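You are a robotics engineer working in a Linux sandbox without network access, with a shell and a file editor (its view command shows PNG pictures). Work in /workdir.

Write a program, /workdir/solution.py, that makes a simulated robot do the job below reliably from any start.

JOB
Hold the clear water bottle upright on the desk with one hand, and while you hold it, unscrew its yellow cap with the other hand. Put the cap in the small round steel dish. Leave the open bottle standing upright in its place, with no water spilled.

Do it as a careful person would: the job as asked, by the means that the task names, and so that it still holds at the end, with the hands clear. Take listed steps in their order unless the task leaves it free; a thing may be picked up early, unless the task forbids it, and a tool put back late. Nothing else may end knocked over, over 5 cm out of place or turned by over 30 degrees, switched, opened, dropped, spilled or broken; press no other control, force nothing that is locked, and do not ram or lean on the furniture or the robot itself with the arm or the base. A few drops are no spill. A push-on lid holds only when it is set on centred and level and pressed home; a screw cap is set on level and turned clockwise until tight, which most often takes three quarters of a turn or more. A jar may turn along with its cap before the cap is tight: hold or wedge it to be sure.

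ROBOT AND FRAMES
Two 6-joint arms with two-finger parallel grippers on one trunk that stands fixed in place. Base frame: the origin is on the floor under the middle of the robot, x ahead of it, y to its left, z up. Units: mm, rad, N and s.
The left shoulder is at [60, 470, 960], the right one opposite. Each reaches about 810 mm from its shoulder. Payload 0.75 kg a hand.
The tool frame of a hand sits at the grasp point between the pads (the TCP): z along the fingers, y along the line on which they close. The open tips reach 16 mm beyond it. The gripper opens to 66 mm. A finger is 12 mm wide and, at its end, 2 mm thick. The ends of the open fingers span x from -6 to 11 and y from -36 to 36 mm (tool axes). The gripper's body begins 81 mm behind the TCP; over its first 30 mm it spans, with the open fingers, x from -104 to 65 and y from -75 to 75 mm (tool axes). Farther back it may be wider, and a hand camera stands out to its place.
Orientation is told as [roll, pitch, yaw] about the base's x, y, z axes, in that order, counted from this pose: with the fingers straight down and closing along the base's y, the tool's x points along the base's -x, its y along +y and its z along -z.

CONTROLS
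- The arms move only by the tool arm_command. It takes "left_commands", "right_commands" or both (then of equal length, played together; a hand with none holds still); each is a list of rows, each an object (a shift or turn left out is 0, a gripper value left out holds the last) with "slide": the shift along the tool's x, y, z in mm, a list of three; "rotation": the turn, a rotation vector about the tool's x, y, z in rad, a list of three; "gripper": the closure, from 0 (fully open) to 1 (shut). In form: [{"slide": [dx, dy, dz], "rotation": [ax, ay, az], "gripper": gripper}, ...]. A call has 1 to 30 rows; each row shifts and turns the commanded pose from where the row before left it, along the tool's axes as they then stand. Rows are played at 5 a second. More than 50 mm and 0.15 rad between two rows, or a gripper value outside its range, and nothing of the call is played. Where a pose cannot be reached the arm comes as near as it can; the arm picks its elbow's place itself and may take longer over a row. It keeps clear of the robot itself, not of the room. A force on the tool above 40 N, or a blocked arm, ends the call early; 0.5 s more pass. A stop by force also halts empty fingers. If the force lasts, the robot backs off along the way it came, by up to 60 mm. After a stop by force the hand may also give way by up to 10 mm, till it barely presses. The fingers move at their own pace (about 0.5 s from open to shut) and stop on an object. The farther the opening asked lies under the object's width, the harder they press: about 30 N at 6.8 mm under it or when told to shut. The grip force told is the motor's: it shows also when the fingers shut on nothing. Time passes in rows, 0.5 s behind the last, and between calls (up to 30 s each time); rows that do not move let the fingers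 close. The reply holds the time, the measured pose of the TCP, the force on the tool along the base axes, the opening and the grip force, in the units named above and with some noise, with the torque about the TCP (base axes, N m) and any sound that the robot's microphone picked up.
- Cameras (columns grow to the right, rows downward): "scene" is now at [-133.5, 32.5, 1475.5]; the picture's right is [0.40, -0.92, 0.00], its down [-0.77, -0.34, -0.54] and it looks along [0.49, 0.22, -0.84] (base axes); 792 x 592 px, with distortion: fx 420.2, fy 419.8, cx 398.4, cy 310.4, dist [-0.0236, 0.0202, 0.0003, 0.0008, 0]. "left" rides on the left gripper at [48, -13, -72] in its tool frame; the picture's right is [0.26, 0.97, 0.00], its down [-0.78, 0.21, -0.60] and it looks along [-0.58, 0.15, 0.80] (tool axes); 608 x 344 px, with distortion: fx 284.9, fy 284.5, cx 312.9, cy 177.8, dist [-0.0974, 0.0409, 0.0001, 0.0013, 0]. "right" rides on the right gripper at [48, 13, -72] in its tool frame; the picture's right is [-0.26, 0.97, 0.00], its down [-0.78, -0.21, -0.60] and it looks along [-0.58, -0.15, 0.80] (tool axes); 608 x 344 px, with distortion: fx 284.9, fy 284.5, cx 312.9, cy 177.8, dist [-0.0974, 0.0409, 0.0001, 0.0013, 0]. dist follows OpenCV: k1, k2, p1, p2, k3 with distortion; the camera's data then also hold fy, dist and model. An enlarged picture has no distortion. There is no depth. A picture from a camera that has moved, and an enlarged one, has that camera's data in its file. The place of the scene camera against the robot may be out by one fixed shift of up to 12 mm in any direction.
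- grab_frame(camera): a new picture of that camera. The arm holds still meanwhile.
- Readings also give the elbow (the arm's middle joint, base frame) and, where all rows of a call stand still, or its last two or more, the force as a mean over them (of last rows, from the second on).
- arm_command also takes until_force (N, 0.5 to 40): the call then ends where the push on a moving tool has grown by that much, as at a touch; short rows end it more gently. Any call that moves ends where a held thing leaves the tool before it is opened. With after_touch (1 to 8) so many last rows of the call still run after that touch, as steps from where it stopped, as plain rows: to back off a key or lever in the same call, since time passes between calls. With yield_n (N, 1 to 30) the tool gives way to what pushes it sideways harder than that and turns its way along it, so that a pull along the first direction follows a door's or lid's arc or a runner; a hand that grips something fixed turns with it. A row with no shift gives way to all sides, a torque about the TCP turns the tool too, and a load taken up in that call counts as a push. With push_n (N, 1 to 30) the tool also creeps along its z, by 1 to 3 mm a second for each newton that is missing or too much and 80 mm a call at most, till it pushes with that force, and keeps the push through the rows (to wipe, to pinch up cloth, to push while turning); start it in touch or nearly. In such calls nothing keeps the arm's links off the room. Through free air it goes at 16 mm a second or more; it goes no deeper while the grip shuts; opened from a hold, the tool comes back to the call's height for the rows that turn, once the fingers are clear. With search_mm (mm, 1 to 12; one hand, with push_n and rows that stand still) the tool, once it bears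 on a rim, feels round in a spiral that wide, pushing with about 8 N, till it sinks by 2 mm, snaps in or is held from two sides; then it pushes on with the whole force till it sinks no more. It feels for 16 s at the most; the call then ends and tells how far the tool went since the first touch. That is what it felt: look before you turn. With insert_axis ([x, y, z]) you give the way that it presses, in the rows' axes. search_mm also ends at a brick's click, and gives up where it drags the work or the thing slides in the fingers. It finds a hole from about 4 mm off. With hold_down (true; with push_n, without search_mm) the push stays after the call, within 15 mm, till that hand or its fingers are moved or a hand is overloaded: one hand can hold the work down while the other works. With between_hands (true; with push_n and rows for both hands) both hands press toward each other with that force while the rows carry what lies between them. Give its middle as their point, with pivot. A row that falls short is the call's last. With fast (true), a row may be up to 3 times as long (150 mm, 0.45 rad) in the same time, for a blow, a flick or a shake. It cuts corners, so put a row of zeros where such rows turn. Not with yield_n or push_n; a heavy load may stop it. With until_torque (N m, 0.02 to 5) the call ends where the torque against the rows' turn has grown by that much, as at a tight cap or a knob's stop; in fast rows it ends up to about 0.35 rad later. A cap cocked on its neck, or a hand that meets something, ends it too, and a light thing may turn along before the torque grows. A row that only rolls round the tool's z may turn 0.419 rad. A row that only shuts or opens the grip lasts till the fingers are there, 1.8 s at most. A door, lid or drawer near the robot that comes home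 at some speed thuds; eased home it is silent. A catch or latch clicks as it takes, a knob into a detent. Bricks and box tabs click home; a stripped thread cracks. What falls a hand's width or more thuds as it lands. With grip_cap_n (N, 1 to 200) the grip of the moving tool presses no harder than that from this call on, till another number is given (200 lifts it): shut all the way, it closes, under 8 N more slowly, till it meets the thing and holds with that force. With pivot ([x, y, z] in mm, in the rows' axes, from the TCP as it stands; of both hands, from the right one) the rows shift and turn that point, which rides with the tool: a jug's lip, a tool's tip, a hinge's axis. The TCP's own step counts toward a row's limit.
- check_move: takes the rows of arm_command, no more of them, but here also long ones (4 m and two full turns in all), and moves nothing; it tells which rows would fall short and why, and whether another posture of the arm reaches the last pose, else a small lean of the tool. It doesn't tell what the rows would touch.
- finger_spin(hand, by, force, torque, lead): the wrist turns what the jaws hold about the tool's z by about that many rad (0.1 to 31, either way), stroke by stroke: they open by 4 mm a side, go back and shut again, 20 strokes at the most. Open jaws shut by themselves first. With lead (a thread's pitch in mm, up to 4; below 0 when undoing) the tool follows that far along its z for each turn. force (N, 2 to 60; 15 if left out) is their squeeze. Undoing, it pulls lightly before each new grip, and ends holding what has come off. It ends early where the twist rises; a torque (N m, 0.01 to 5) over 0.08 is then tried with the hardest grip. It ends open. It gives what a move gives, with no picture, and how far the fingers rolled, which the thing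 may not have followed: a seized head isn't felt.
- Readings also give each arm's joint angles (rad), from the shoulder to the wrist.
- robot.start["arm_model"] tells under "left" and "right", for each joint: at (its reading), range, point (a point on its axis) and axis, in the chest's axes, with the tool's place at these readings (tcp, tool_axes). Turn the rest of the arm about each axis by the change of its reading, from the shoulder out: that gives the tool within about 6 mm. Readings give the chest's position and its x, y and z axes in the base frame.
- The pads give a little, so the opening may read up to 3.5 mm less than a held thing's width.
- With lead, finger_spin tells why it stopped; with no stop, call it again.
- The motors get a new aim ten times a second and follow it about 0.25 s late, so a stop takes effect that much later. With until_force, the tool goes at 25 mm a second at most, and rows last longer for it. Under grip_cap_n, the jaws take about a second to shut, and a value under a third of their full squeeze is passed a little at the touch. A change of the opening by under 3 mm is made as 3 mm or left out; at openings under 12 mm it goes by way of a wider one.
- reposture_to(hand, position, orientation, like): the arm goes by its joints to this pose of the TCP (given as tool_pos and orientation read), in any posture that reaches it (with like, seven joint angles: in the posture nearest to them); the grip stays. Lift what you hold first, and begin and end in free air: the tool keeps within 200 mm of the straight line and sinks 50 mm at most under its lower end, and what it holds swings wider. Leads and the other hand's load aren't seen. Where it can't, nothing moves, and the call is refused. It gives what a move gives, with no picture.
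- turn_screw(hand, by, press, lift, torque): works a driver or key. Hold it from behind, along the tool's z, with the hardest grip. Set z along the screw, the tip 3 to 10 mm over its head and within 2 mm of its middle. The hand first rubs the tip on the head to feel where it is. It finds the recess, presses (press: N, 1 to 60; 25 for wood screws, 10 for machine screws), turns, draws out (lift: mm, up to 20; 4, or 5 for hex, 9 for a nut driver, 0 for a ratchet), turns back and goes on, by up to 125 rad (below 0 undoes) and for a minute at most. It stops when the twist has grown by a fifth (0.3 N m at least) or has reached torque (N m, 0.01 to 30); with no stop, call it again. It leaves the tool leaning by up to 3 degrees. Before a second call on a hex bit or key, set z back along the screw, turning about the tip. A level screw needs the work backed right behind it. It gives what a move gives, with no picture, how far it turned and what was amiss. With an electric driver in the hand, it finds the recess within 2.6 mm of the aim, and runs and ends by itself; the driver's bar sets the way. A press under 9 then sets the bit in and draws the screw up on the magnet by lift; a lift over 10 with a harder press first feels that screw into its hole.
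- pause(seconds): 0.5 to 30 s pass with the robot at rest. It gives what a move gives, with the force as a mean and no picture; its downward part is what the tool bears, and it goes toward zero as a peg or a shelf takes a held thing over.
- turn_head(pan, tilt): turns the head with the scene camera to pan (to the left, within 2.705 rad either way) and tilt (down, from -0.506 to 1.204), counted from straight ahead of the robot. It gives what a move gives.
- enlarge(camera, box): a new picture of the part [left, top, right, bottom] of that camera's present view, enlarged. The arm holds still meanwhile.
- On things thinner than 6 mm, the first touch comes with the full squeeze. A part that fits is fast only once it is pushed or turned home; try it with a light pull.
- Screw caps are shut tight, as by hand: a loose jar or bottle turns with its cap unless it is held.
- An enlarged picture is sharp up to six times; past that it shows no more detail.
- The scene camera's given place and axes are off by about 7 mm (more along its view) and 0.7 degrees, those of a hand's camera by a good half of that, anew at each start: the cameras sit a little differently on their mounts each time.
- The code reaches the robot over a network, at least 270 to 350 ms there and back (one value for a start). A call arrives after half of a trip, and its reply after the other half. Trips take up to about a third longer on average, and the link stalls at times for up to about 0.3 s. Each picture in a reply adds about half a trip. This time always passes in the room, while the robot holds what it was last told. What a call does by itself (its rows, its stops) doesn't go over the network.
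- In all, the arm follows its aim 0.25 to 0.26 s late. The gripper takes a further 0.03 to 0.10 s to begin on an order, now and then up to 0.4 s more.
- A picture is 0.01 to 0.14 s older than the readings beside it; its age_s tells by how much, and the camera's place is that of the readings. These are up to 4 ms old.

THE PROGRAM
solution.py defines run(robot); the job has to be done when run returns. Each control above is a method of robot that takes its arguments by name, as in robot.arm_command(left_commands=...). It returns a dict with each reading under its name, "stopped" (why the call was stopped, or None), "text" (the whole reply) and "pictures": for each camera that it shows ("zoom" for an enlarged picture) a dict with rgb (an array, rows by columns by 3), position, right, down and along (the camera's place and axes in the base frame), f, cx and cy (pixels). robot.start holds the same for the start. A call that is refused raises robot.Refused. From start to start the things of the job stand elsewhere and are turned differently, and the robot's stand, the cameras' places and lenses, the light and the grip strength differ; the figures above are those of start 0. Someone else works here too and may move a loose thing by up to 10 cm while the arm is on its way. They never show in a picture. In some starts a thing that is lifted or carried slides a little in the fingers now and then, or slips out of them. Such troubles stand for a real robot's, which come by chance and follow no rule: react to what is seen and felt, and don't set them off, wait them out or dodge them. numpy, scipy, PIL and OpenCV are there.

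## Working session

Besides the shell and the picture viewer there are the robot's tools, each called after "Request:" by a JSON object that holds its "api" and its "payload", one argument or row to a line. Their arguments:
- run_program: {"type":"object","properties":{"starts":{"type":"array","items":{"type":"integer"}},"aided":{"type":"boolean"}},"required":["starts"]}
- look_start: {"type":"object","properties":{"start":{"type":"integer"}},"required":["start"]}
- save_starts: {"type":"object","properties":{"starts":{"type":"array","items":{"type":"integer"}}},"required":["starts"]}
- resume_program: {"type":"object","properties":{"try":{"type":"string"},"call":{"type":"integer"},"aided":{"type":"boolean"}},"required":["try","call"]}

Start 0 reads:
time: 0.0
left_tool_pos: [279.3, 218.6, 1156.0]
left_orientation: [0.007, 0.005, 0.0]
left_wrist_force: [0.3, 0.2, 0.2]
left_torque: [-0.03, -0.01, -0.01]
left_gripper_width: 65.9
left_gripper_force: 0.0
left_joint angles: [0.853, -0.03, 0.0, 1.281, 0.0, 1.901, 0.853]
left_elbow: [93.0, 432.1, 1262.1]
right_tool_pos: [282.0, -67.2, 1068.4]
right_orientation: [-0.01, 0.003, 0.0]
right_wrist_force: [-1.7, -0.3, 0.1]
right_torque: [-0.02, -0.01, 0.0]
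right_gripper_width: 65.9
right_gripper_force: 0.1
right_joint angles: [1.068, 0.38, 0.0, 1.016, 0.0, 1.756, 1.066]
right_elbow: [139.9, -324.0, 1215.8]
chest position: [0.2, -0.0, 960.3]
chest axes: [[1.0, -0.0002, 0.0], [0.0002, 1.0, 0.0], [0.0, 0.0, 1.0]]
head pan, tilt: [0.415, 1.004]
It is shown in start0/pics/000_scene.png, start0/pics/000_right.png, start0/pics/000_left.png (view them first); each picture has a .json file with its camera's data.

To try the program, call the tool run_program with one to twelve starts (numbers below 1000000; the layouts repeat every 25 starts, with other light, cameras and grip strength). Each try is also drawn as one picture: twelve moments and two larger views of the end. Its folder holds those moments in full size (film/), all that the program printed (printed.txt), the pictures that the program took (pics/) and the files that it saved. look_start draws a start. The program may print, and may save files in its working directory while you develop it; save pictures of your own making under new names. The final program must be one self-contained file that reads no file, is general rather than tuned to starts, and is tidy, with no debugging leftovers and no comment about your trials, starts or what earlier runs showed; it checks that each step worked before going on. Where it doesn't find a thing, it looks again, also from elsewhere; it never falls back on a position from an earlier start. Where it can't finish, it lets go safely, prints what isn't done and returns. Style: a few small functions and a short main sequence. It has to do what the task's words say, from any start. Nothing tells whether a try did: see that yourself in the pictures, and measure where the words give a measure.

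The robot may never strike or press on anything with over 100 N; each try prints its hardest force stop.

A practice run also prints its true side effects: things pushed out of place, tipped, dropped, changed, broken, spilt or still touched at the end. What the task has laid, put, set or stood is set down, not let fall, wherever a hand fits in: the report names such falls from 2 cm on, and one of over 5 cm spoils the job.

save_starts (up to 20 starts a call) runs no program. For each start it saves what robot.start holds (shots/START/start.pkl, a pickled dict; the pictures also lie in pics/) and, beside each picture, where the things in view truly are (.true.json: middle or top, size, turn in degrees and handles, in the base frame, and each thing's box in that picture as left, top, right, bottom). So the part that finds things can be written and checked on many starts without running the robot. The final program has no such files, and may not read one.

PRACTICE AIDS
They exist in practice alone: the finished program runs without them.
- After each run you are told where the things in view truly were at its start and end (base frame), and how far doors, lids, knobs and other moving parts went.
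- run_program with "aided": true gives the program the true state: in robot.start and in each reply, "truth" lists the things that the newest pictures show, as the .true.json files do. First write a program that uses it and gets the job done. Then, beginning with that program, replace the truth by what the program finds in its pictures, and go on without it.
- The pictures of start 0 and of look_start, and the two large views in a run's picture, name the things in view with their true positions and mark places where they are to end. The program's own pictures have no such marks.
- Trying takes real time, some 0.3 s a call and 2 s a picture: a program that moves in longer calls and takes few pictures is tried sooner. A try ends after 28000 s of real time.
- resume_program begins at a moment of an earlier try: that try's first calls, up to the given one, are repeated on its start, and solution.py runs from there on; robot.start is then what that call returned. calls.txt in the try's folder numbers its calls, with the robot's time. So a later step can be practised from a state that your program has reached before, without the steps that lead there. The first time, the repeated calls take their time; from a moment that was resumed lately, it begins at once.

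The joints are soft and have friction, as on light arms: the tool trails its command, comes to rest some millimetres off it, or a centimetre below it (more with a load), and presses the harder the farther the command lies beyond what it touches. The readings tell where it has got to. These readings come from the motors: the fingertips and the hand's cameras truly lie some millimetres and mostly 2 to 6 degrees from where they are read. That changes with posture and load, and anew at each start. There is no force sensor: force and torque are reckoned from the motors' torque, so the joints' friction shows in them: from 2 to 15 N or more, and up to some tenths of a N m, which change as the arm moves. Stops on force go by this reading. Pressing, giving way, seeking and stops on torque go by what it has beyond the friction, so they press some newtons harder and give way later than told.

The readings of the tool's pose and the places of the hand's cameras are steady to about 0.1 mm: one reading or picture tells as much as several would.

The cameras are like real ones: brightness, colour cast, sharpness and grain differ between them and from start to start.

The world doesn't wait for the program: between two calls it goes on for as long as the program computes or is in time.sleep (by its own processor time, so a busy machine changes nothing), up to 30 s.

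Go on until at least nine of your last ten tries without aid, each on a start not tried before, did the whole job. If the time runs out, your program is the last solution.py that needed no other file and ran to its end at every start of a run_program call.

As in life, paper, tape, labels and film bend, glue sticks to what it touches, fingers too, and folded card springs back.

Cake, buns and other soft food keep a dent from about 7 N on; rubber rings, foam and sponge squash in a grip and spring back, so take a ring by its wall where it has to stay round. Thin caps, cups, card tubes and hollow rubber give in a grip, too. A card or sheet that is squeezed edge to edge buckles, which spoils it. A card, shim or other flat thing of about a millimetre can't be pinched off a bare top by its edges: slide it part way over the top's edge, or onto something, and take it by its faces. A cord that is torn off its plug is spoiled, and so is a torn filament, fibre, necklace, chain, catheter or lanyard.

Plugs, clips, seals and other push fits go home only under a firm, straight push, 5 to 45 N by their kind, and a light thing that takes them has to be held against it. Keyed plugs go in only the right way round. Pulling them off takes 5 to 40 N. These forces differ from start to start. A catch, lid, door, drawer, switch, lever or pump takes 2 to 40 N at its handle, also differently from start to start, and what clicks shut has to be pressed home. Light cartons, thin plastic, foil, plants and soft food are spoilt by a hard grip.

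```bash
cd /workdir; ls -laR . | head -50; cat start0/pics/*.json; nproc; free -g; python3 -c "import cv2,numpy,scipy;print(cv2.__version__,numpy.__version__,scipy.__version__)"
```

```text
.:
total 16
drwxr-xr-x  4 agent agent 4096 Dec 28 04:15 .
drwxr-xr-x 22 root  root  4096 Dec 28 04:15 ..
drwxr-xr-x  2 agent agent 4096 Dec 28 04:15 pics
drwxr-xr-x  3 agent agent 4096 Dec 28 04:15 start0

./pics:
total 8
drwxr-xr-x 2 agent agent 4096 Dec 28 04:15 .
drwxr-xr-x 4 agent agent 4096 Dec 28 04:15 ..

./start0:
total 12
drwxr-xr-x 3 agent agent 4096 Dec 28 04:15 .
drwxr-xr-x 4 agent agent 4096 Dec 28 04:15 ..
drwxr-xr-x 2 agent agent 4096 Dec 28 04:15 pics

./start0/pics:
total 1168
drwxr-xr-x 2 agent agent   4096 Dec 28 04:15 .
drwxr-xr-x 3 agent agent   4096 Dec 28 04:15 ..
-rw-r--r-- 1 agent agent    273 Jan  1  1970 000_left.json
-rw-r--r-- 1 agent agent 298516 Jan  1  1970 000_left.png
-rw-r--r-- 1 agent agent    276 Jan  1  1970 000_right.json
-rw-r--r-- 1 agent agent 296639 Jan  1  1970 000_right.png
-rw-r--r-- 1 agent agent    273 Jan  1  1970 000_scene.json
-rw-r--r-- 1 agent agent 575837 Jan  1  1970 000_scene.png
{"position": [232.0, 206.7, 1229.2], "right": [-0.2564, 0.9665, 0.0079], "down": [0.7788, 0.2018, 0.5937], "along": [0.5723, 0.1584, -0.8045], "f": 284.9, "cx": 312.9, "cy": 177.8, "fy": 284.5, "dist": [-0.0974, 0.0409, 0.0001, 0.0013, 0], "model": "radial", "age_s": 0.03}{"position": [234.9, -53.1, 1140.3], "right": [0.2554, 0.9668, -0.0119], "down": [0.7784, -0.1984, 0.5956], "along": [0.5735, -0.1613, -0.8032], "f": 284.9, "cx": 312.9, "cy": 177.8, "fy": 284.5, "dist": [-0.0974, 0.0409, 0.0001, 0.0013, 0], "model": "radial", "age_s": 0.037}{"position": [-133.5, 32.5, 1475.5], "right": [0.4032, -0.9151, 0.0], "down": [-0.7715, -0.3399, -0.5378], "along":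 [0.4922, 0.2169, -0.843], "f": 420.2, "cx": 398.4, "cy": 310.4, "fy": 419.8, "dist": [-0.0236, 0.0202, 0.0003, 0.0008, 0], "model": "radial", "age_s": 0.048}2
               total        used        free      shared  buff/cache   available
Mem:               3           0           3           0           0           3
Swap:              0           0           0
4.12.0 2.3.5 1.16.1
```

View /workdir/start0/pics/000_scene.png

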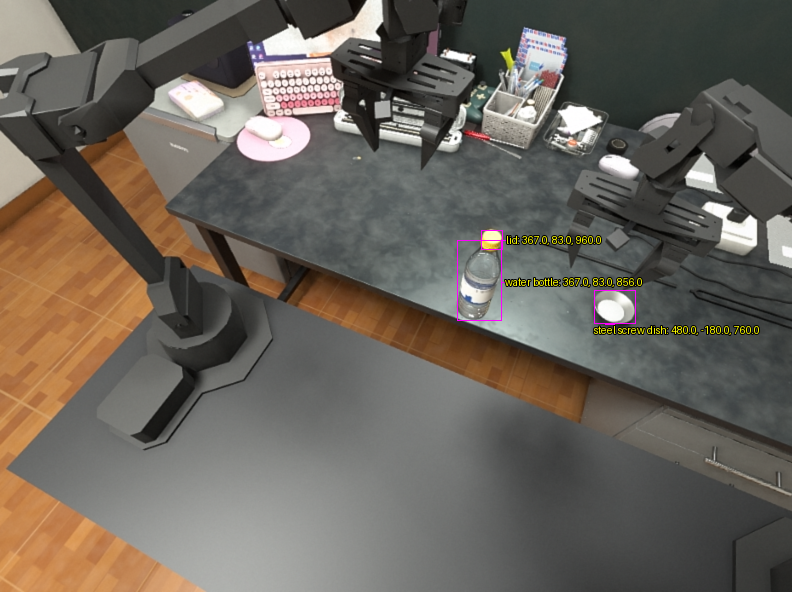

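View /workdir/start0/pics/000_right.png

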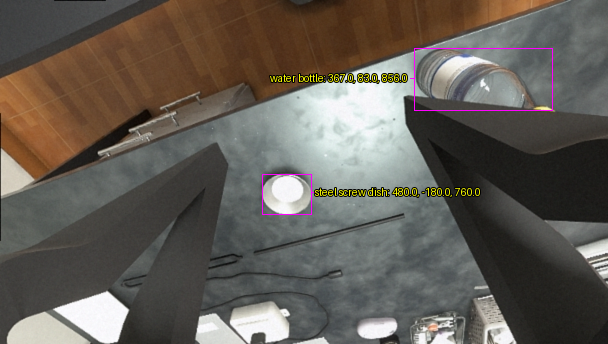

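View /workdir/start0/pics/000_left.png

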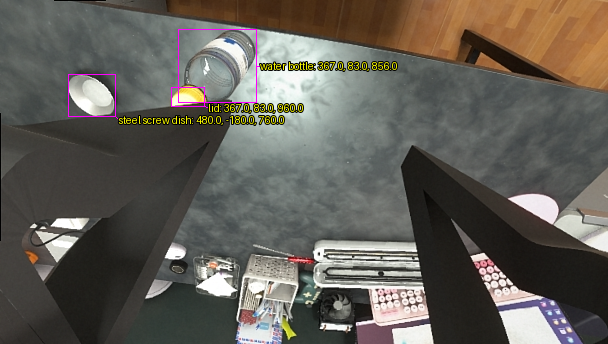

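Request:
{"api": "save_starts", "payload": {
  "starts": [0,1,2,3,4,5,6,7,8,9,10,11,12,13,14,15,16,17,18,19]
}}

```text
shots/0: start.pkl, pics/000_scene.true.json, pics/000_right.true.json, pics/000_left.true.json
shots/1: start.pkl, pics/000_scene.true.json, pics/000_right.true.json, pics/000_left.true.json
shots/2: start.pkl, pics/000_scene.true.json, pics/000_right.true.json, pics/000_left.true.json
shots/3: start.pkl, pics/000_scene.true.json, pics/000_right.true.json, pics/000_left.true.json
shots/4: start.pkl, pics/000_scene.true.json, pics/000_right.true.json, pics/000_left.true.json
shots/5: start.pkl, pics/000_scene.true.json, pics/000_right.true.json, pics/000_left.true.json
shots/6: start.pkl, pics/000_scene.true.json, pics/000_right.true.json, pics/000_left.true.json
shots/7: start.pkl, pics/000_scene.true.json, pics/000_right.true.json, pics/000_left.true.json
shots/8: start.pkl, pics/000_scene.true.json, pics/000_right.true.json, pics/000_left.true.json
shots/9: start.pkl, pics/000_scene.true.json, pics/000_right.true.json, pics/000_left.true.json
shots/10: start.pkl, pics/000_scene.true.json, pics/000_right.true.json, pics/000_left.true.json
shots/11: start.pkl, pics/000_scene.true.json, pics/000_right.true.json, pics/000_left.true.json
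shots/12: start.pkl, pics/000_scene.true.json, pics/000_right.true.json, pics/000_left.true.json
shots/13: start.pkl, pics/000_scene.true.json, pics/000_right.true.json, pics/000_left.true.json
shots/14: start.pkl, pics/000_scene.true.json, pics/000_right.true.json, pics/000_left.true.json
shots/15: start.pkl, pics/000_scene.true.json, pics/000_right.true.json, pics/000_left.true.json
shots/16: start.pkl, pics/000_scene.true.json, pics/000_right.true.json, pics/000_left.true.json
shots/17: start.pkl, pics/000_scene.true.json, pics/000_right.true.json, pics/000_left.true.json
shots/18: start.pkl, pics/000_scene.true.json, pics/000_right.true.json, pics/000_left.true.json
shots/19: start.pkl, pics/000_scene.true.json, pics/000_right.true.json, pics/000_left.true.json
```

Request:
{"api": "save_starts", "payload": {
  "starts": [20,21,22,23,24,25,26,27,28,29,30,31,32,33,34,35,36,37,38,39]
}}

```text
shots/20: start.pkl, pics/000_scene.true.json, pics/000_right.true.json, pics/000_left.true.json
shots/21: start.pkl, pics/000_scene.true.json, pics/000_right.true.json, pics/000_left.true.json
shots/22: start.pkl, pics/000_scene.true.json, pics/000_right.true.json, pics/000_left.true.json
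shots/23: start.pkl, pics/000_scene.true.json, pics/000_right.true.json, pics/000_left.true.json
shots/24: start.pkl, pics/000_scene.true.json, pics/000_right.true.json, pics/000_left.true.json
shots/25: start.pkl, pics/000_scene.true.json, pics/000_right.true.json, pics/000_left.true.json
shots/26: start.pkl, pics/000_scene.true.json, pics/000_right.true.json, pics/000_left.true.json
shots/27: start.pkl, pics/000_scene.true.json, pics/000_right.true.json, pics/000_left.true.json
shots/28: start.pkl, pics/000_scene.true.json, pics/000_right.true.json, pics/000_left.true.json
shots/29: start.pkl, pics/000_scene.true.json, pics/000_right.true.json, pics/000_left.true.json
shots/30: start.pkl, pics/000_scene.true.json, pics/000_right.true.json, pics/000_left.true.json
shots/31: start.pkl, pics/000_scene.true.json, pics/000_right.true.json, pics/000_left.true.json
shots/32: start.pkl, pics/000_scene.true.json, pics/000_right.true.json, pics/000_left.true.json
shots/33: start.pkl, pics/000_scene.true.json, pics/000_right.true.json, pics/000_left.true.json
shots/34: start.pkl, pics/000_scene.true.json, pics/000_right.true.json, pics/000_left.true.json
shots/35: start.pkl, pics/000_scene.true.json, pics/000_right.true.json, pics/000_left.true.json
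shots/36: start.pkl, pics/000_scene.true.json, pics/000_right.true.json, pics/000_left.true.json
shots/37: start.pkl, pics/000_scene.true.json, pics/000_right.true.json, pics/000_left.true.json
shots/38: start.pkl, pics/000_scene.true.json, pics/000_right.true.json, pics/000_left.true.json
shots/39: start.pkl, pics/000_scene.true.json, pics/000_right.true.json, pics/000_left.true.json
```

```bash
cd /workdir; ls shots/0 shots/0/pics; cat shots/0/pics/000_scene.true.json; echo; python3 -c "
import pickle
s=pickle.load(open('shots/0/start.pkl','rb'))
for k,v in s.items():
    if k=='pictures':
        for c,p in v.items(): print(c,{a:(b if a!='rgb' else b.shape) for a,b in p.items()})
    else: print(k,repr(v))
"
```

```text
shots/0:
pics
start.pkl

shots/0/pics:
000_left.json
000_left.png
000_left.true.json
000_right.json
000_right.png
000_right.true.json
000_scene.json
000_scene.png
000_scene.true.json
{"time_s": 0.0, "things": [{"name": "water bottle", "centre": [367.0, 83.0, 856.0], "size": [64.0, 64.0, 213.0], "yaw": 75.0, "tilt": 0, "foot_top_z": [750.0, 963.0], "box": [457, 240, 501, 320]}, {"name": "lid", "centre": [367.0, 83.0, 960.0], "size": [32.0, 32.0, 13.0], "yaw": 75.0, "tilt": 0, "foot_top_z": [953.0, 966.0], "box": [481, 230, 502, 249]}, {"name": "steel screw dish", "centre": [480.0, -180.0, 760.0], "size": [80.0, 76.0, 20.0], "yaw": -90.0, "tilt": 0, "foot_top_z": [750.0, 770.0], "box": [594, 290, 635, 323]}]}
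stopped None
text 'time: 0.0\nleft_tool_pos: [279.3, 218.6, 1156.0]\nleft_orientation: [0.007, 0.005, 0.0]\nleft_wrist_force: [0.3, 0.2, 0.2]\nleft_torque: [-0.03, -0.01, -0.01]\nleft_gripper_width: 65.9\nleft_gripper_force: 0.0\nleft_joint angles: [0.853, -0.03, 0.0, 1.281, 0.0, 1.901, 0.853]\nleft_elbow: [93.0, 432.1, 1262.1]\nright_tool_pos: [282.0, -67.2, 1068.4]\nright_orientation: [-0.01, 0.003, 0.0]\nright_wrist_force: [-1.7, -0.3, 0.1]\nright_torque: [-0.02, -0.01, 0.0]\nright_gripper_width: 65.9\nright_gripper_force: 0.1\nright_joint angles: [1.068, 0.38, 0.0, 1.016, 0.0, 1.756, 1.066]\nright_elbow: [139.9, -324.0, 1215.8]\nchest position: [0.2, -0.0, 960.3]\nchest axes: [[1.0, -0.0002, 0.0], [0.0002, 1.0, 0.0], [0.0, 0.0, 1.0]]\nhead pan, tilt: [0.415, 1.004]'
time 0.0
left_tool_pos [279.3, 218.6, 1156.0]
left_orientation [0.007, 0.005, 0.0]
left_wrist_force [0.3, 0.2, 0.2]
left_torque [-0.03, -0.01, -0.01]
left_gripper_width 65.9
left_gripper_force 0.0
left_joint angles [0.853, -0.03, 0.0, 1.281, 0.0, 1.901, 0.853]
left_elbow [93.0, 432.1, 1262.1]
right_tool_pos [282.0, -67.2, 1068.4]
right_orientation [-0.01, 0.003, 0.0]
right_wrist_force [-1.7, -0.3, 0.1]
right_torque [-0.02, -0.01, 0.0]
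right_gripper_width 65.9
right_gripper_force 0.1
right_joint angles [1.068, 0.38, 0.0, 1.016, 0.0, 1.756, 1.066]
right_elbow [139.9, -324.0, 1215.8]
chest position [0.2, -0.0, 960.3]
chest axes [[1.0, -0.0002, 0.0], [0.0002, 1.0, 0.0], [0.0, 0.0, 1.0]]
head pan, tilt [0.415, 1.004]
scene {'position': array([-133.5,   32.5, 1475.5]), 'right': array([ 0.4032, -0.9151,  0.    ]), 'down': array([-0.7715, -0.3399, -0.5378]), 'along': array([ 0.4922,  0.2169, -0.843 ]), 'f': 420.2, 'cx': 398.4, 'cy': 310.4, 'fy': 419.8, 'dist': array([-0.0236,  0.0202,  0.0003,  0.0008,  0.    ]), 'model': 'radial', 'age_s': 0.048, 'rgb': (592, 792, 3)}
right {'position': array([ 234.9,  -53.1, 1140.3]), 'right': array([ 0.2554,  0.9668, -0.0119]), 'down': array([ 0.7784, -0.1984,  0.5956]), 'along': array([ 0.5735, -0.1613, -0.8032]), 'f': 284.9, 'cx': 312.9, 'cy': 177.8, 'fy': 284.5, 'dist': array([-0.0974,  0.0409,  0.0001,  0.0013,  0.    ]), 'model': 'radial', 'age_s': 0.037, 'rgb': (344, 608, 3)}
left {'position': array([ 232. ,  206.7, 1229.2]), 'right': array([-0.2564,  0.9665,  0.0079]), 'down': array([0.7788, 0.2018, 0.5937]), 'along': array([ 0.5723,  0.1584, -0.8045]), 'f': 284.9, 'cx': 312.9, 'cy': 177.8, 'fy': 284.5, 'dist': array([-0.0974,  0.0409,  0.0001,  0.0013,  0.    ]), 'model': 'radial', 'age_s': 0.03, 'rgb': (344, 608, 3)}
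arm_model {'left': {'at': [0.85382, -0.0295, 0.0, 1.28055, 0.00017, 1.89979, 0.85294], 'range': [[-3.05433, 3.05433], [-1.81514, 1.22173], [0.0, 0.0], [0.03491, 3.10669], [-3.05433, 3.05433], [-1.8326, 2.19911], [-3.05433, 3.05433]], 'point': [[60.0, 470.0, -48.0], [60.0, 470.0, 0.0], [60.0, 470.0, 0.0], [93.3, 431.8, 301.6], [218.1, 288.7, 364.5], [280.4, 217.2, 395.9], [279.8, 217.9, 291.2]], 'axis': [[0.0, 0.0, -1.0], [0.7537, 0.6572, 0.0], [0.0, 0.0, 0.0], [0.7537, 0.6572, 0.0], [-0.6238, 0.7155, -0.3143], [0.7538, 0.6571, -0.0002], [0.0063, -0.0068, 1.0]], 'slides': [False, False, False, False, False, False, False], 'tcp': [279.3, 218.5, 196.2], 'tool_axes': [[-1.0, 0.0001, 0.0055], [0.0002, 1.0, 0.0068], [-0.0055, 0.0068, -1.0]]}, 'right': {'at': [1.06779, 0.38118, 0.0, 1.01631, -0.0007, 1.7558, 1.06675], 'range': [[-3.05433, 3.05433], [-1.81514, 1.22173], [0.0, 0.0], [0.03491, 3.10669], [-3.05433, 3.05433], [-1.8326, 2.19911], [-3.05433, 3.05433]], 'point': [[60.0, -470.0, -48.1], [60.0, -470.0, 0.0], [60.0, -470.0, 0.0], [140.5, -323.8, 256.3], [235.4, -151.2, 290.8], [282.9, -64.9, 308.1], [282.4, -66.0, 203.3]], 'axis': [[0.0, 0.0, 1.0], [-0.8761, 0.4821, 0.0], [0.0, 0.0, 0.0], [-0.8761, 0.4821, 0.0], [0.4749, 0.863, 0.1724], [-0.876, 0.4822, -0.0008], [-0.0049, -0.0106, -0.9999]], 'slides': [False, False, False, False, False, False, False], 'tcp': [282.0, -67.0, 108.3], 'tool_axes': [[-1.0, 0.0, 0.0041], [-0.0001, 0.9999, -0.0106], [-0.0041, -0.0106, -0.9999]]}}
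```

```bash
cd /workdir; cat > /tmp/summ.py <<'E'
import pickle,json,numpy as np,cv2
ims=[]
for i in range(40):
    s=pickle.load(open(f'shots/{i}/start.pkl','rb'))
    T={}
    for c in ('scene','left','right'):
        for t in json.load(open(f'shots/{i}/pics/000_{c}.true.json'))['things']:
            T.setdefault(t['name'],t)
    b=T.get('water bottle');l=T.get('lid');d=T.get('steel screw dish')
    print(i,'B',b['centre'],b['size'],b['foot_top_z'],'L',l['size'],l['foot_top_z'],'D',d['centre'],d['size'],'| L',s['left_tool_pos'],'R',s['right_tool_pos'],s['head pan, tilt'],s['pictures']['scene']['position'],s['chest position'], [n for n in T if n not in('water bottle','lid','steel screw dish')])
    ims.append(s['pictures']['scene']['rgb'])
for k in range(3):
    sub=ims[k*9:k*9+9]
    m=np.vstack([np.hstack([cv2.resize(x,(594,444)) for x in sub[r*3:r*3+3]]) for r in range(3)])
    cv2.imwrite(f'/tmp/m{k}.png',m[...,::-1])
E
python3 /tmp/summ.py
```

```text
0 B [367.0, 83.0, 856.0] [64.0, 64.0, 213.0] [750.0, 963.0] L [32.0, 32.0, 13.0] [953.0, 966.0] D [480.0, -180.0, 760.0] [80.0, 76.0, 20.0] | L [279.3, 218.6, 1156.0] R [282.0, -67.2, 1068.4] [0.415, 1.004] [-133.5   32.5 1475.5] [0.2, -0.0, 960.3] []
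1 B [448.0, 3.0, 856.0] [64.0, 64.0, 213.0] [750.0, 963.0] L [32.0, 32.0, 13.0] [953.0, 966.0] D [480.0, -180.0, 760.0] [80.0, 76.0, 20.0] | L [319.2, 154.2, 1069.2] R [261.4, -125.2, 1118.1] [0.365, 0.956] [-128.5   29.9 1479.5] [0.1, 0.0, 960.1] []Traceback (most recent call last):
  File "/tmp/summ.py", line 10, in <module>
    print(i,'B',b['centre'],b['size'],b['foot_top_z'],'L',l['size'],l['foot_top_z'],'D',d['centre'],d['size'],'| L',s['left_tool_pos'],'R',s['right_tool_pos'],s['head pan, tilt'],s['pictures']['scene']['position'],s['chest position'], [n for n in T if n not in('water bottle','lid','steel screw dish')])
                                                                                        ~^^^^^^^^^^
TypeError: 'NoneType' object is not subscriptable
```

```bash
cd /workdir; cat > /tmp/summ.py <<'E'
import pickle,json,numpy as np,cv2
ims=[]
for i in range(40):
    s=pickle.load(open(f'shots/{i}/start.pkl','rb'))
    T={};V={}
    for c in ('scene','left','right'):
        for t in json.load(open(f'shots/{i}/pics/000_{c}.true.json'))['things']:
            T.setdefault(t['name'],t); V.setdefault(t['name'],[]).append(c[0])
    f=lambda n:(T[n]['centre'],T[n]['size'],''.join(V[n])) if n in T else None
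    print(i,'B',f('water bottle'),'L',f('lid'),'D',f('steel screw dish'),'| L',s['left_tool_pos'],'R',s['right_tool_pos'],s['head pan, tilt'], [n for n in T if n not in('water bottle','lid','steel screw dish')])
    ims.append(s['pictures']['scene']['rgb'])
for k in range(3):
    sub=ims[k*9:k*9+9]
    m=np.vstack([np.hstack([cv2.resize(x,(594,444)) for x in sub[r*3:r*3+3]]) for r in range(3)])
    cv2.imwrite(f'/tmp/m{k}.png',m[...,::-1])
E
python3 /tmp/summ.py | sed 's/\.0,/,/g; s/\.0\]/]/g'
```

```text
0 B ([367, 83, 856], [64, 64, 213], 'slr') L ([367, 83, 960], [32, 32, 13], 'slr') D ([480, -180, 760], [80, 76, 20], 'slr') | L [279.3, 218.6, 1156] R [282, -67.2, 1068.4] [0.415, 1.004] []
1 B ([448, 3, 856], [64, 64, 213], 'slr') L ([448, 3, 960], [32, 32, 13], 'slr') D ([480, -180, 760], [80, 76, 20], 'slr') | L [319.2, 154.2, 1069.2] R [261.4, -125.2, 1118.1] [0.365, 0.956] []
2 B ([419, 162, 856], [64, 64, 213], 'slr') L ([419, 162, 960], [32, 32, 13], 'slr') D None | L [400.4, 415.3, 1104] R [395.8, -469.6, 1036.6] [0.417, 0.789] ['new foam gasket']
3 B ([513, -73, 856], [64, 64, 213], 'slr') L ([513, -73, 960], [32, 32, 13], 'slr') D ([530, -180, 760], [80, 76, 20], 'slr') | L [285, 54.7, 1068.3] R [316.5, -158.9, 1069.6] [0.093, 0.941] []
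4 B ([375, -209, 856], [64, 64, 213], 'slr') L ([375, -209, 960], [32, 32, 13], 'slr') D ([480, -230, 760], [80, 76, 20], 'slr') | L [397.1, 469.9, 1141] R [352.7, -390.4, 1145.3] [0.021, 1.002] []
5 B ([429, 93, 856], [64, 64, 213], 'slr') L ([429, 93, 960], [32, 32, 13], 'slr') D ([480, -130, 760], [80, 76, 20], 'slr') | L [396.3, 278.2, 1069] R [279.6, -76.3, 1068.7] [0.483, 0.951] []
6 B ([421, -90, 856], [64, 64, 213], 'slr') L ([421, -90, 960], [32, 32, 13], 'slr') D ([530, -180, 760], [80, 76, 20], 'slr') | L [288.6, 28.1, 1067.6] R [349.6, -229.8, 1069] [-0.007, 0.81] ['new sealing strip length', 'new sealing strip']
7 B ([478, -46, 856], [64, 64, 213], 'slr') L ([478, -46, 960], [32, 32, 13], 'slr') D ([480, -180, 760], [80, 76, 20], 'slr') | L [276.7, 88.8, 1094.6] R [299.6, -188.7, 1101.5] [-0.443, 0.737] []
8 B ([361, -73, 856], [64, 64, 213], 'slr') L ([361, -73, 960], [32, 32, 13], 'slr') D ([480, -180, 760], [80, 76, 20], 'slr') | L [281.8, 69.3, 1068.7] R [356.1, -220.6, 1069.9] [-0.244, 0.815] ['new sealing strip length', 'new sealing strip']
9 B ([474, 197, 856], [64, 64, 213], 'slr') L ([474, 197, 960], [32, 32, 13], 'slr') D ([480, -130, 760], [80, 76, 20], 'slr') | L [269.7, 229.3, 1157.4] R [289.3, -19, 1068] [0.391, 0.948] ['new sealing strip length', 'new sealing strip']
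10 B ([467, 70, 856], [64, 64, 213], 'slr') L ([467, 70, 960], [32, 32, 13], 'slr') D ([480, -130, 760], [80, 76, 20], 'slr') | L [291.1, 202.5, 1119.8] R [283, -63.8, 1068.1] [0.384, 0.803] ['new sealing strip length', 'new sealing strip']
11 B ([485, -81, 856], [64, 64, 213], 'slr') L ([485, -81, 960], [32, 32, 13], 'slr') D ([530, -230, 760], [80, 76, 20], 'slr') | L [275.8, 90.2, 1068.7] R [354.3, -222.7, 1068.7] [-0.26, 0.679] ['new sealing strip length', 'new sealing strip']
12 B ([403, 34, 856], [64, 64, 213], 'slr') L ([403, 34, 960], [32, 32, 13], 'slr') D ([480, -130, 760], [80, 76, 20], 'slr') | L [309.3, 173, 1069.7] R [267.4, -112.2, 1069.3] [-0.19, 0.904] []
13 B ([372, 138, 856], [64, 64, 213], 'slr') L ([372, 138, 960], [32, 32, 13], 'slr') D ([480, -180, 760], [80, 76, 20], 'slr') | L [307.5, 283.8, 1114.8] R [395.9, -469.5, 1036.5] [-0.016, 0.894] ['new foam gasket', 'new sealing strip length']
14 B ([424, -19, 856], [64, 64, 213], 'slr') L ([424, -19, 960], [32, 32, 13], 'slr') D ([480, -130, 760], [80, 76, 20], 'slr') | L [279.2, 79, 1068.5] R [266.1, -115, 1069.7] [-0.314, 1.037] []
15 B ([438, -77, 856], [64, 64, 213], 'slr') L ([438, -77, 960], [32, 32, 13], 'slr') D ([480, -180, 760], [80, 76, 20], 'slr') | L [286.1, 49.2, 1067.4] R [288, -206.8, 1109.1] [-0.209, 0.698] ['new sealing strip length']
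16 B ([397, -2, 856], [64, 64, 213], 'slr') L ([397, -2, 960], [32, 32, 13], 'slr') D ([480, -180, 760], [80, 76, 20], 'slr') | L [318.8, 154, 1069.1] R [309.2, -172.1, 1069.7] [0.283, 1.025] ['new sealing strip', 'new sealing strip length']
17 B ([395, -73, 856], [64, 64, 213], 'slr') L ([395, -73, 960], [32, 32, 13], 'slr') D ([480, -230, 760], [80, 76, 20], 'slr') | L [283.1, 62.9, 1068.5] R [310.7, -169.9, 1097.5] [0.215, 0.949] ['new sealing strip length', 'new sealing strip']
18 B ([387, -72, 856], [64, 64, 213], 'slr') L ([387, -72, 960], [32, 32, 13], 'slr') D ([430, -180, 760], [80, 76, 20], 'slr') | L [284.2, 59.1, 1068.6] R [352.6, -225.3, 1069.3] [-0.487, 0.798] ['new sealing strip length', 'new sealing strip', 'power lead connector']
19 B ([415, 111, 856], [64, 64, 213], 'slr') L ([415, 111, 960], [32, 32, 13], 'slr') D ([480, -180, 760], [80, 76, 20], 'slr') | L [309, 283, 1165.9] R [286.4, -43.8, 1068.1] [-0.049, 0.871] ['new sealing strip length']
20 B ([492, 143, 856], [64, 64, 213], 'slr') L ([492, 143, 960], [32, 32, 13], 'slr') D ([530, -130, 760], [80, 76, 20], 'slr') | L [320.7, 268.3, 1094.7] R [287.1, -42.9, 1067.4] [0.332, 0.895] []
21 B ([519, 34, 856], [64, 64, 213], 'slr') L ([519, 34, 960], [32, 32, 13], 'slr') D ([480, -180, 760], [80, 76, 20], 'slr') | L [307.6, 176.3, 1069.9] R [278.8, -79.4, 1068.4] [0.279, 0.869] ['new sealing strip length']
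22 B ([561, 76, 856], [64, 64, 213], 'slr') L ([561, 76, 960], [32, 32, 13], 'slr') D ([480, -180, 760], [80, 76, 20], 'slr') | L [291.3, 202.2, 1101.9] R [278, -82.3, 1067.8] [0.25, 0.586] []
23 B ([398, 115, 856], [64, 64, 213], 'slr') L ([398, 115, 960], [32, 32, 13], 'slr') D ([480, -130, 760], [80, 76, 20], 'slr') | L [349.2, 231.2, 1070.2] R [290.1, -9.8, 1067.3] [0.309, 0.759] ['new sealing strip length', 'new sealing strip']
24 B ([456, 63, 856], [64, 64, 213], 'slr') L ([456, 63, 960], [32, 32, 13], 'slr') D ([480, -130, 760], [80, 76, 20], 'slr') | L [358.2, 215.2, 1070] R [284, -58.8, 1068.6] [-0.134, 0.99] ['new sealing strip length', 'new sealing strip']
25 B ([367, 83, 856], [64, 64, 213], 'slr') L ([367, 83, 960], [32, 32, 13], 'slr') D ([480, -180, 760], [80, 76, 20], 'slr') | L [398.4, 339.8, 1070.3] R [285.2, -53, 1067.9] [0.283, 0.742] ['new sealing strip length']
26 B ([448, 3, 856], [64, 64, 213], 'slr') L ([448, 3, 960], [32, 32, 13], 'slr') D ([480, -180, 760], [80, 76, 20], 'slr') | L [311.2, 170.1, 1069.7] R [272.4, -99.6, 1069.2] [0.017, 0.682] []
27 B ([419, 162, 856], [64, 64, 213], 'slr') L ([419, 162, 960], [32, 32, 13], 'slr') D None | L [347.3, 354.3, 1133.1] R [395.9, -469.5, 1036.8] [0.291, 0.956] ['new foam gasket']
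28 B ([513, -73, 856], [64, 64, 213], 'slr') L ([513, -73, 960], [32, 32, 13], 'slr') D ([530, -180, 760], [80, 76, 20], 'slr') | L [282.7, 67.8, 1068.1] R [335.7, -249.5, 1070.1] [-0.248, 0.756] ['new sealing strip length']
29 B ([375, -209, 856], [64, 64, 213], 'slr') L ([375, -209, 960], [32, 32, 13], 'slr') D None | L [396, 469.8, 1036.5] R [242.7, -375.6, 1165.8] [-0.77, 0.754] ['scrap of tape']
30 B ([429, 93, 856], [64, 64, 213], 'slr') L ([429, 93, 960], [32, 32, 13], 'slr') D ([480, -130, 760], [80, 76, 20], 'slr') | L [298.8, 190.7, 1114.1] R [279.4, -78.8, 1104.3] [0.168, 0.742] []
31 B ([421, -90, 856], [64, 64, 213], 'slr') L ([421, -90, 960], [32, 32, 13], 'slr') D ([530, -180, 760], [80, 76, 20], 'slr') | L [285.9, 50.2, 1068.2] R [302.2, -184.3, 1098] [0.122, 0.689] []
32 B ([478, -46, 856], [64, 64, 213], 'slr') L ([478, -46, 960], [32, 32, 13], 'slr') D ([480, -180, 760], [80, 76, 20], 'slr') | L [270.3, 105.7, 1091.6] R [357.4, -217, 1069.1] [0.126, 1.045] ['new sealing strip length', 'new sealing strip']
33 B ([361, -73, 856], [64, 64, 213], 'slr') L ([361, -73, 960], [32, 32, 13], 'slr') D ([480, -180, 760], [80, 76, 20], 'slr') | L [279.6, 77.9, 1068.5] R [321.1, -268.6, 1098.1] [-0.504, 0.784] ['new sealing strip length']
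34 B ([474, 197, 856], [64, 64, 213], 'slr') L ([474, 197, 960], [32, 32, 13], 'slr') D ([480, -130, 760], [80, 76, 20], 'slr') | L [321.2, 309.3, 1070.3] R [395.9, -469.8, 1037] [0.415, 0.829] ['new foam gasket', 'new sealing strip length']
35 B ([467, 70, 856], [64, 64, 213], 'slr') L ([467, 70, 960], [32, 32, 13], 'slr') D ([480, -130, 760], [80, 76, 20], 'slr') | L [336.1, 249.7, 1093.7] R [282.8, -64.7, 1068] [-0.286, 0.707] ['new sealing strip length', 'new sealing strip']
36 B ([485, -81, 856], [64, 64, 213], 'slr') L ([485, -81, 960], [32, 32, 13], 'slr') D ([530, -230, 760], [80, 76, 20], 'slr') | L [285.4, 52.1, 1068.3] R [332.6, -254.1, 1069.8] [-0.38, 0.962] []
37 B ([403, 34, 856], [64, 64, 213], 'slr') L ([403, 34, 960], [32, 32, 13], 'slr') D ([480, -130, 760], [80, 76, 20], 'slr') | L [307.6, 176.5, 1069.6] R [271.1, -103, 1094.6] [-0.129, 0.927] []
38 B ([372, 138, 856], [64, 64, 213], 'slr') L ([372, 138, 960], [32, 32, 13], 'slr') D ([480, -180, 760], [80, 76, 20], 'slr') | L [360.3, 375.8, 1136.7] R [396, -469.7, 1036.4] [0.159, 1.042] ['new foam gasket', 'new sealing strip length']
39 B ([424, -19, 856], [64, 64, 213], 'slr') L ([424, -19, 960], [32, 32, 13], 'slr') D ([480, -130, 760], [80, 76, 20], 'slr') | L [262.6, 123.7, 1099.8] R [310, -171.1, 1069.9] [0.227, 0.883] ['new sealing strip length', 'new sealing strip']
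```

View /tmp/m0.png

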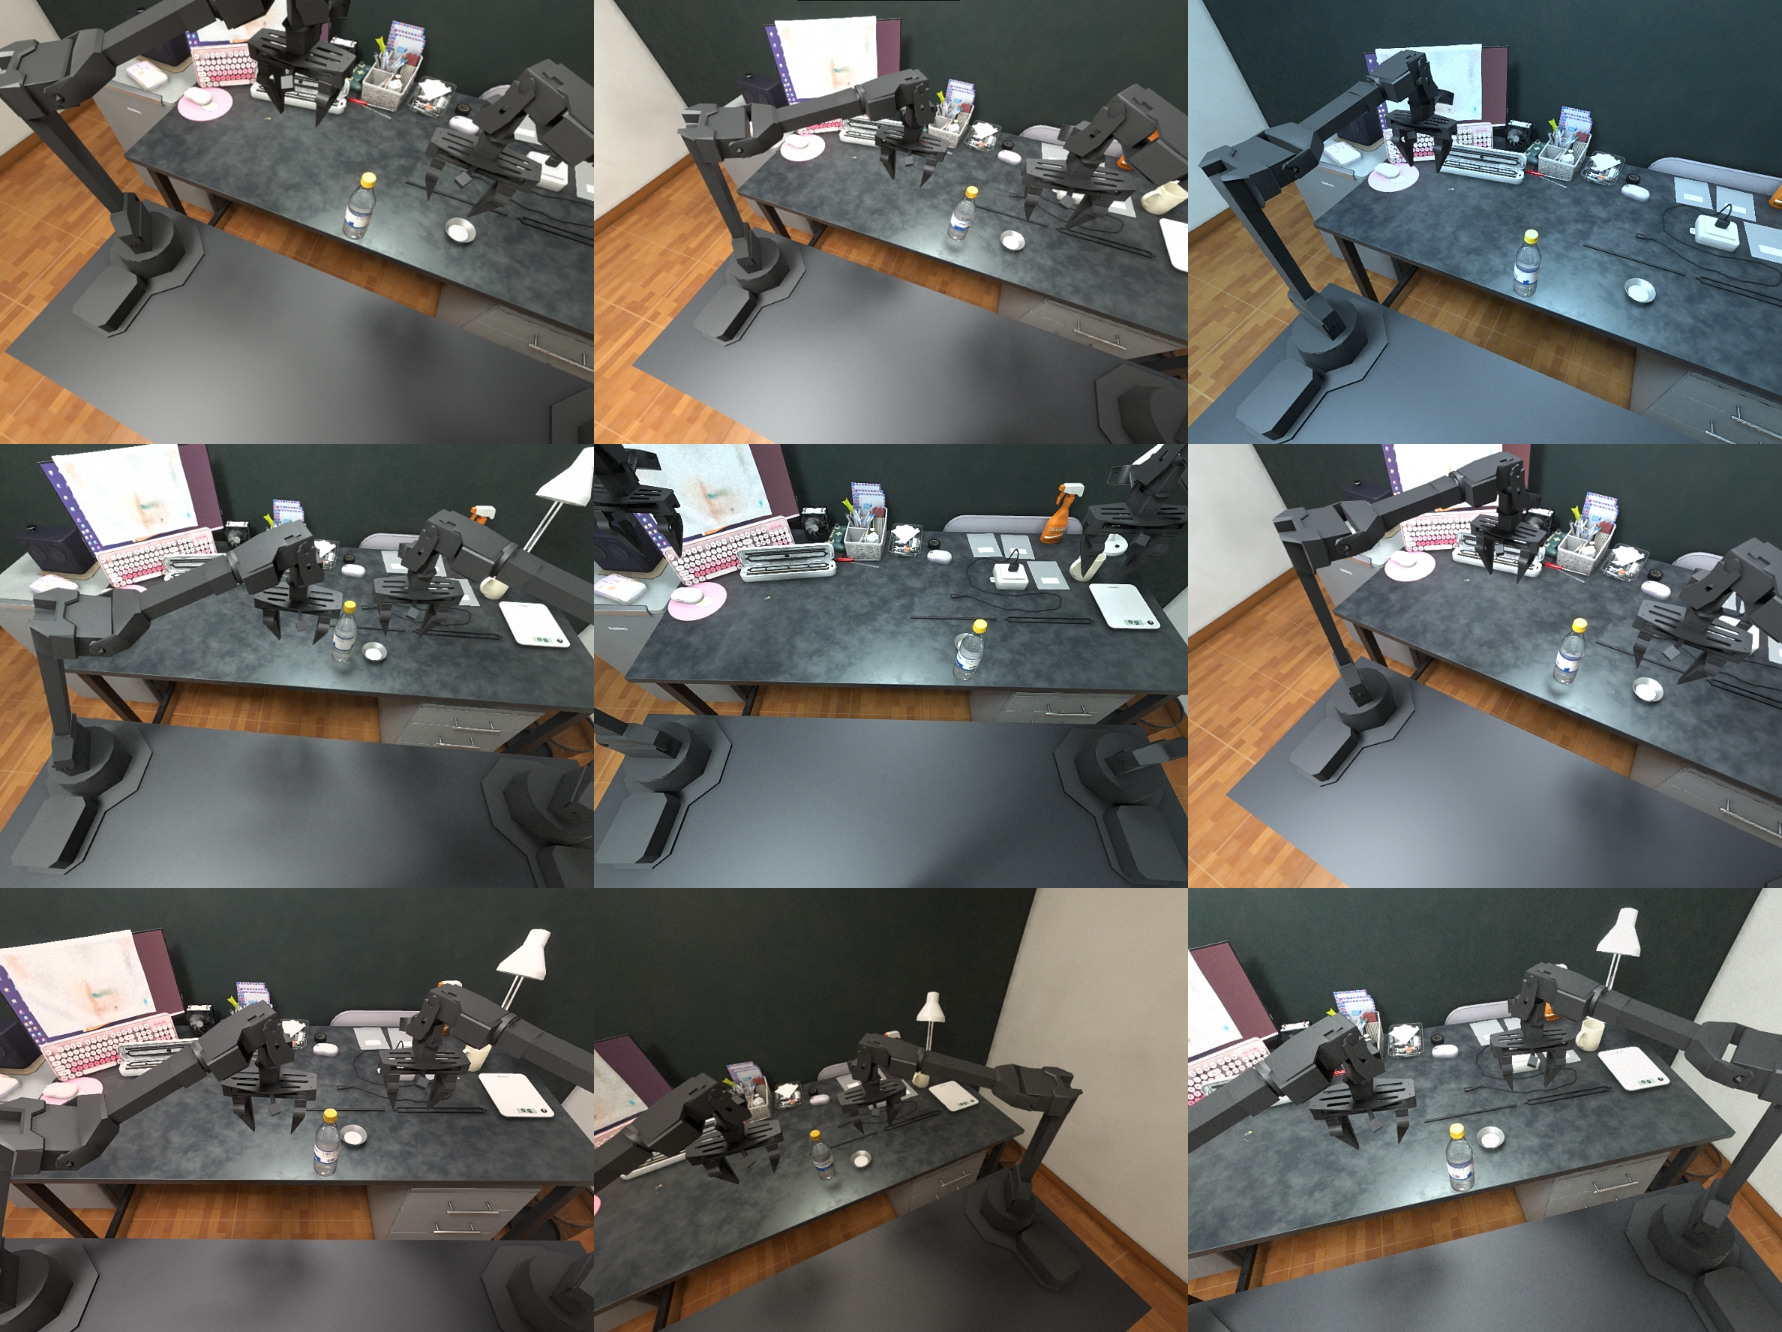

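View /tmp/m1.png

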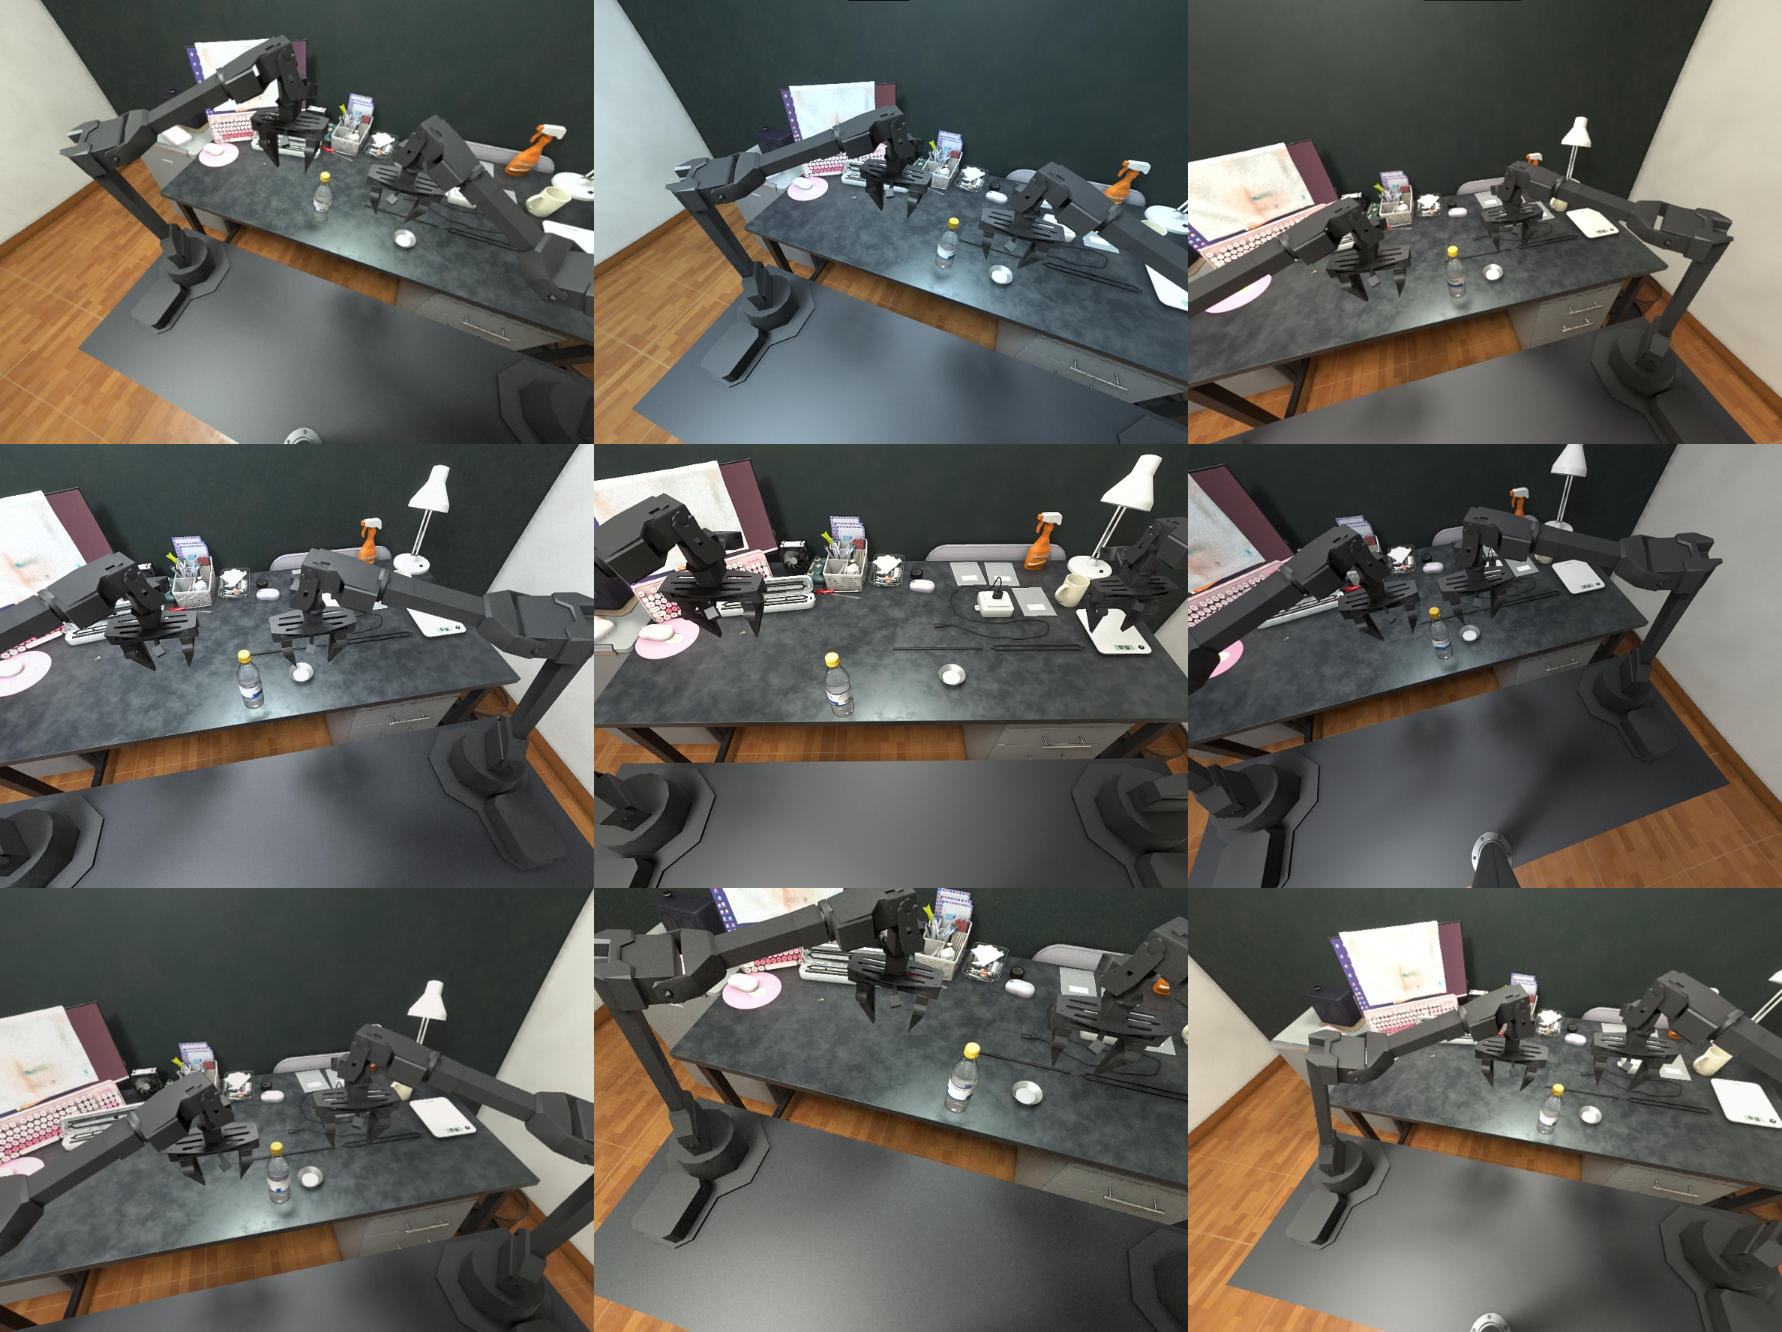

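```bash
cd /workdir; mkdir -p dev; cat > dev/common.py <<'E'
import numpy as np, cv2, pickle
from scipy.spatial.transform import Rotation as Rot
R0=np.diag([-1.,1,-1])
def ori2R(o): return Rot.from_euler('xyz',o).as_matrix()@R0
def R2ori(R): return Rot.from_matrix(R@R0).as_euler('xyz')
def pose(r,h): return np.array(r[h+'_tool_pos'],float), ori2R(r[h+'_orientation'])
def proj(pic,P):
    P=np.atleast_2d(P)-pic['position']
    c=np.stack([P@pic['right'],P@pic['down'],P@pic['along']],1)
    K=np.array([[pic['f'],0,pic['cx']],[0,pic.get('fy',pic['f']),pic['cy']],[0,0,1]])
    return cv2.projectPoints(c,np.zeros(3),np.zeros(3),K,np.array(pic.get('dist',np.zeros(5)),float))[0][:,0]
def rows_to(p,R,p1,R1,step=40,turn=0.12,grip=None):
    rv=Rot.from_matrix(R.T@R1).as_rotvec()
    n=int(max(1,np.ceil(np.linalg.norm(p1-p)/step),np.ceil(np.linalg.norm(rv)/turn)))
    rows=[]
    for i in range(n):
        Ri=R@Rot.from_rotvec(rv*i/n).as_matrix()
        row={'slide':[float(v) for v in Ri.T@(p1-p)/n],'rotation':[float(v) for v in rv/n]}
        if grip is not None: row['gripper']=grip
        rows.append(row)
    return rows
def sideR(az,pitch=0.0,flip=False):
    z=np.array([np.cos(az)*np.cos(pitch),np.sin(az)*np.cos(pitch),-np.sin(pitch)])
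    y=np.array([-np.sin(az),np.cos(az),0.])
    if flip: y=-y
    return np.stack([np.cross(y,z),y,z],1)
E
cat dev/common.py > solution.py; cat >> solution.py <<'E'
def run(robot):
    s=robot.start
    print(s.keys()); print(s['truth'])
    T={t['name']:t for t in s['truth']} if isinstance(s['truth'],list) else None
    b=np.array([367,83,856.])
    sc=s['pictures']['scene']
    u=proj(sc,b)[0]
    r=robot.enlarge(camera='scene',box=[int(u[0]-66),int(u[1]-55),int(u[0]+66),int(u[1]+50)])
    print(r['text']); print({k:(v if k!='rgb' else v.shape) for k,v in r['pictures']['zoom'].items()}); print(r.keys())
    p,R=pose(s,'left')
    az=np.arctan2(b[1]-470,b[0]-60)
    R1=sideR(az,0.3)
    p1=np.array([b[0],b[1],900])-R1[:,2]*120
    rows=rows_to(p,R,p1,R1)
    r=robot.check_move(left_commands=rows); print(r['text']); print(r.keys())
    r=robot.arm_command(left_commands=rows); print(r['text'],p1,R2ori(R1)); print(r['pictures'].keys())
    r=robot.arm_command(left_commands=[{}]); print(r['text'])
    r=robot.grab_frame(camera='left'); print(r['text'])
    r=robot.grab_frame(camera='scene')
E
```

```text
(no output)
```

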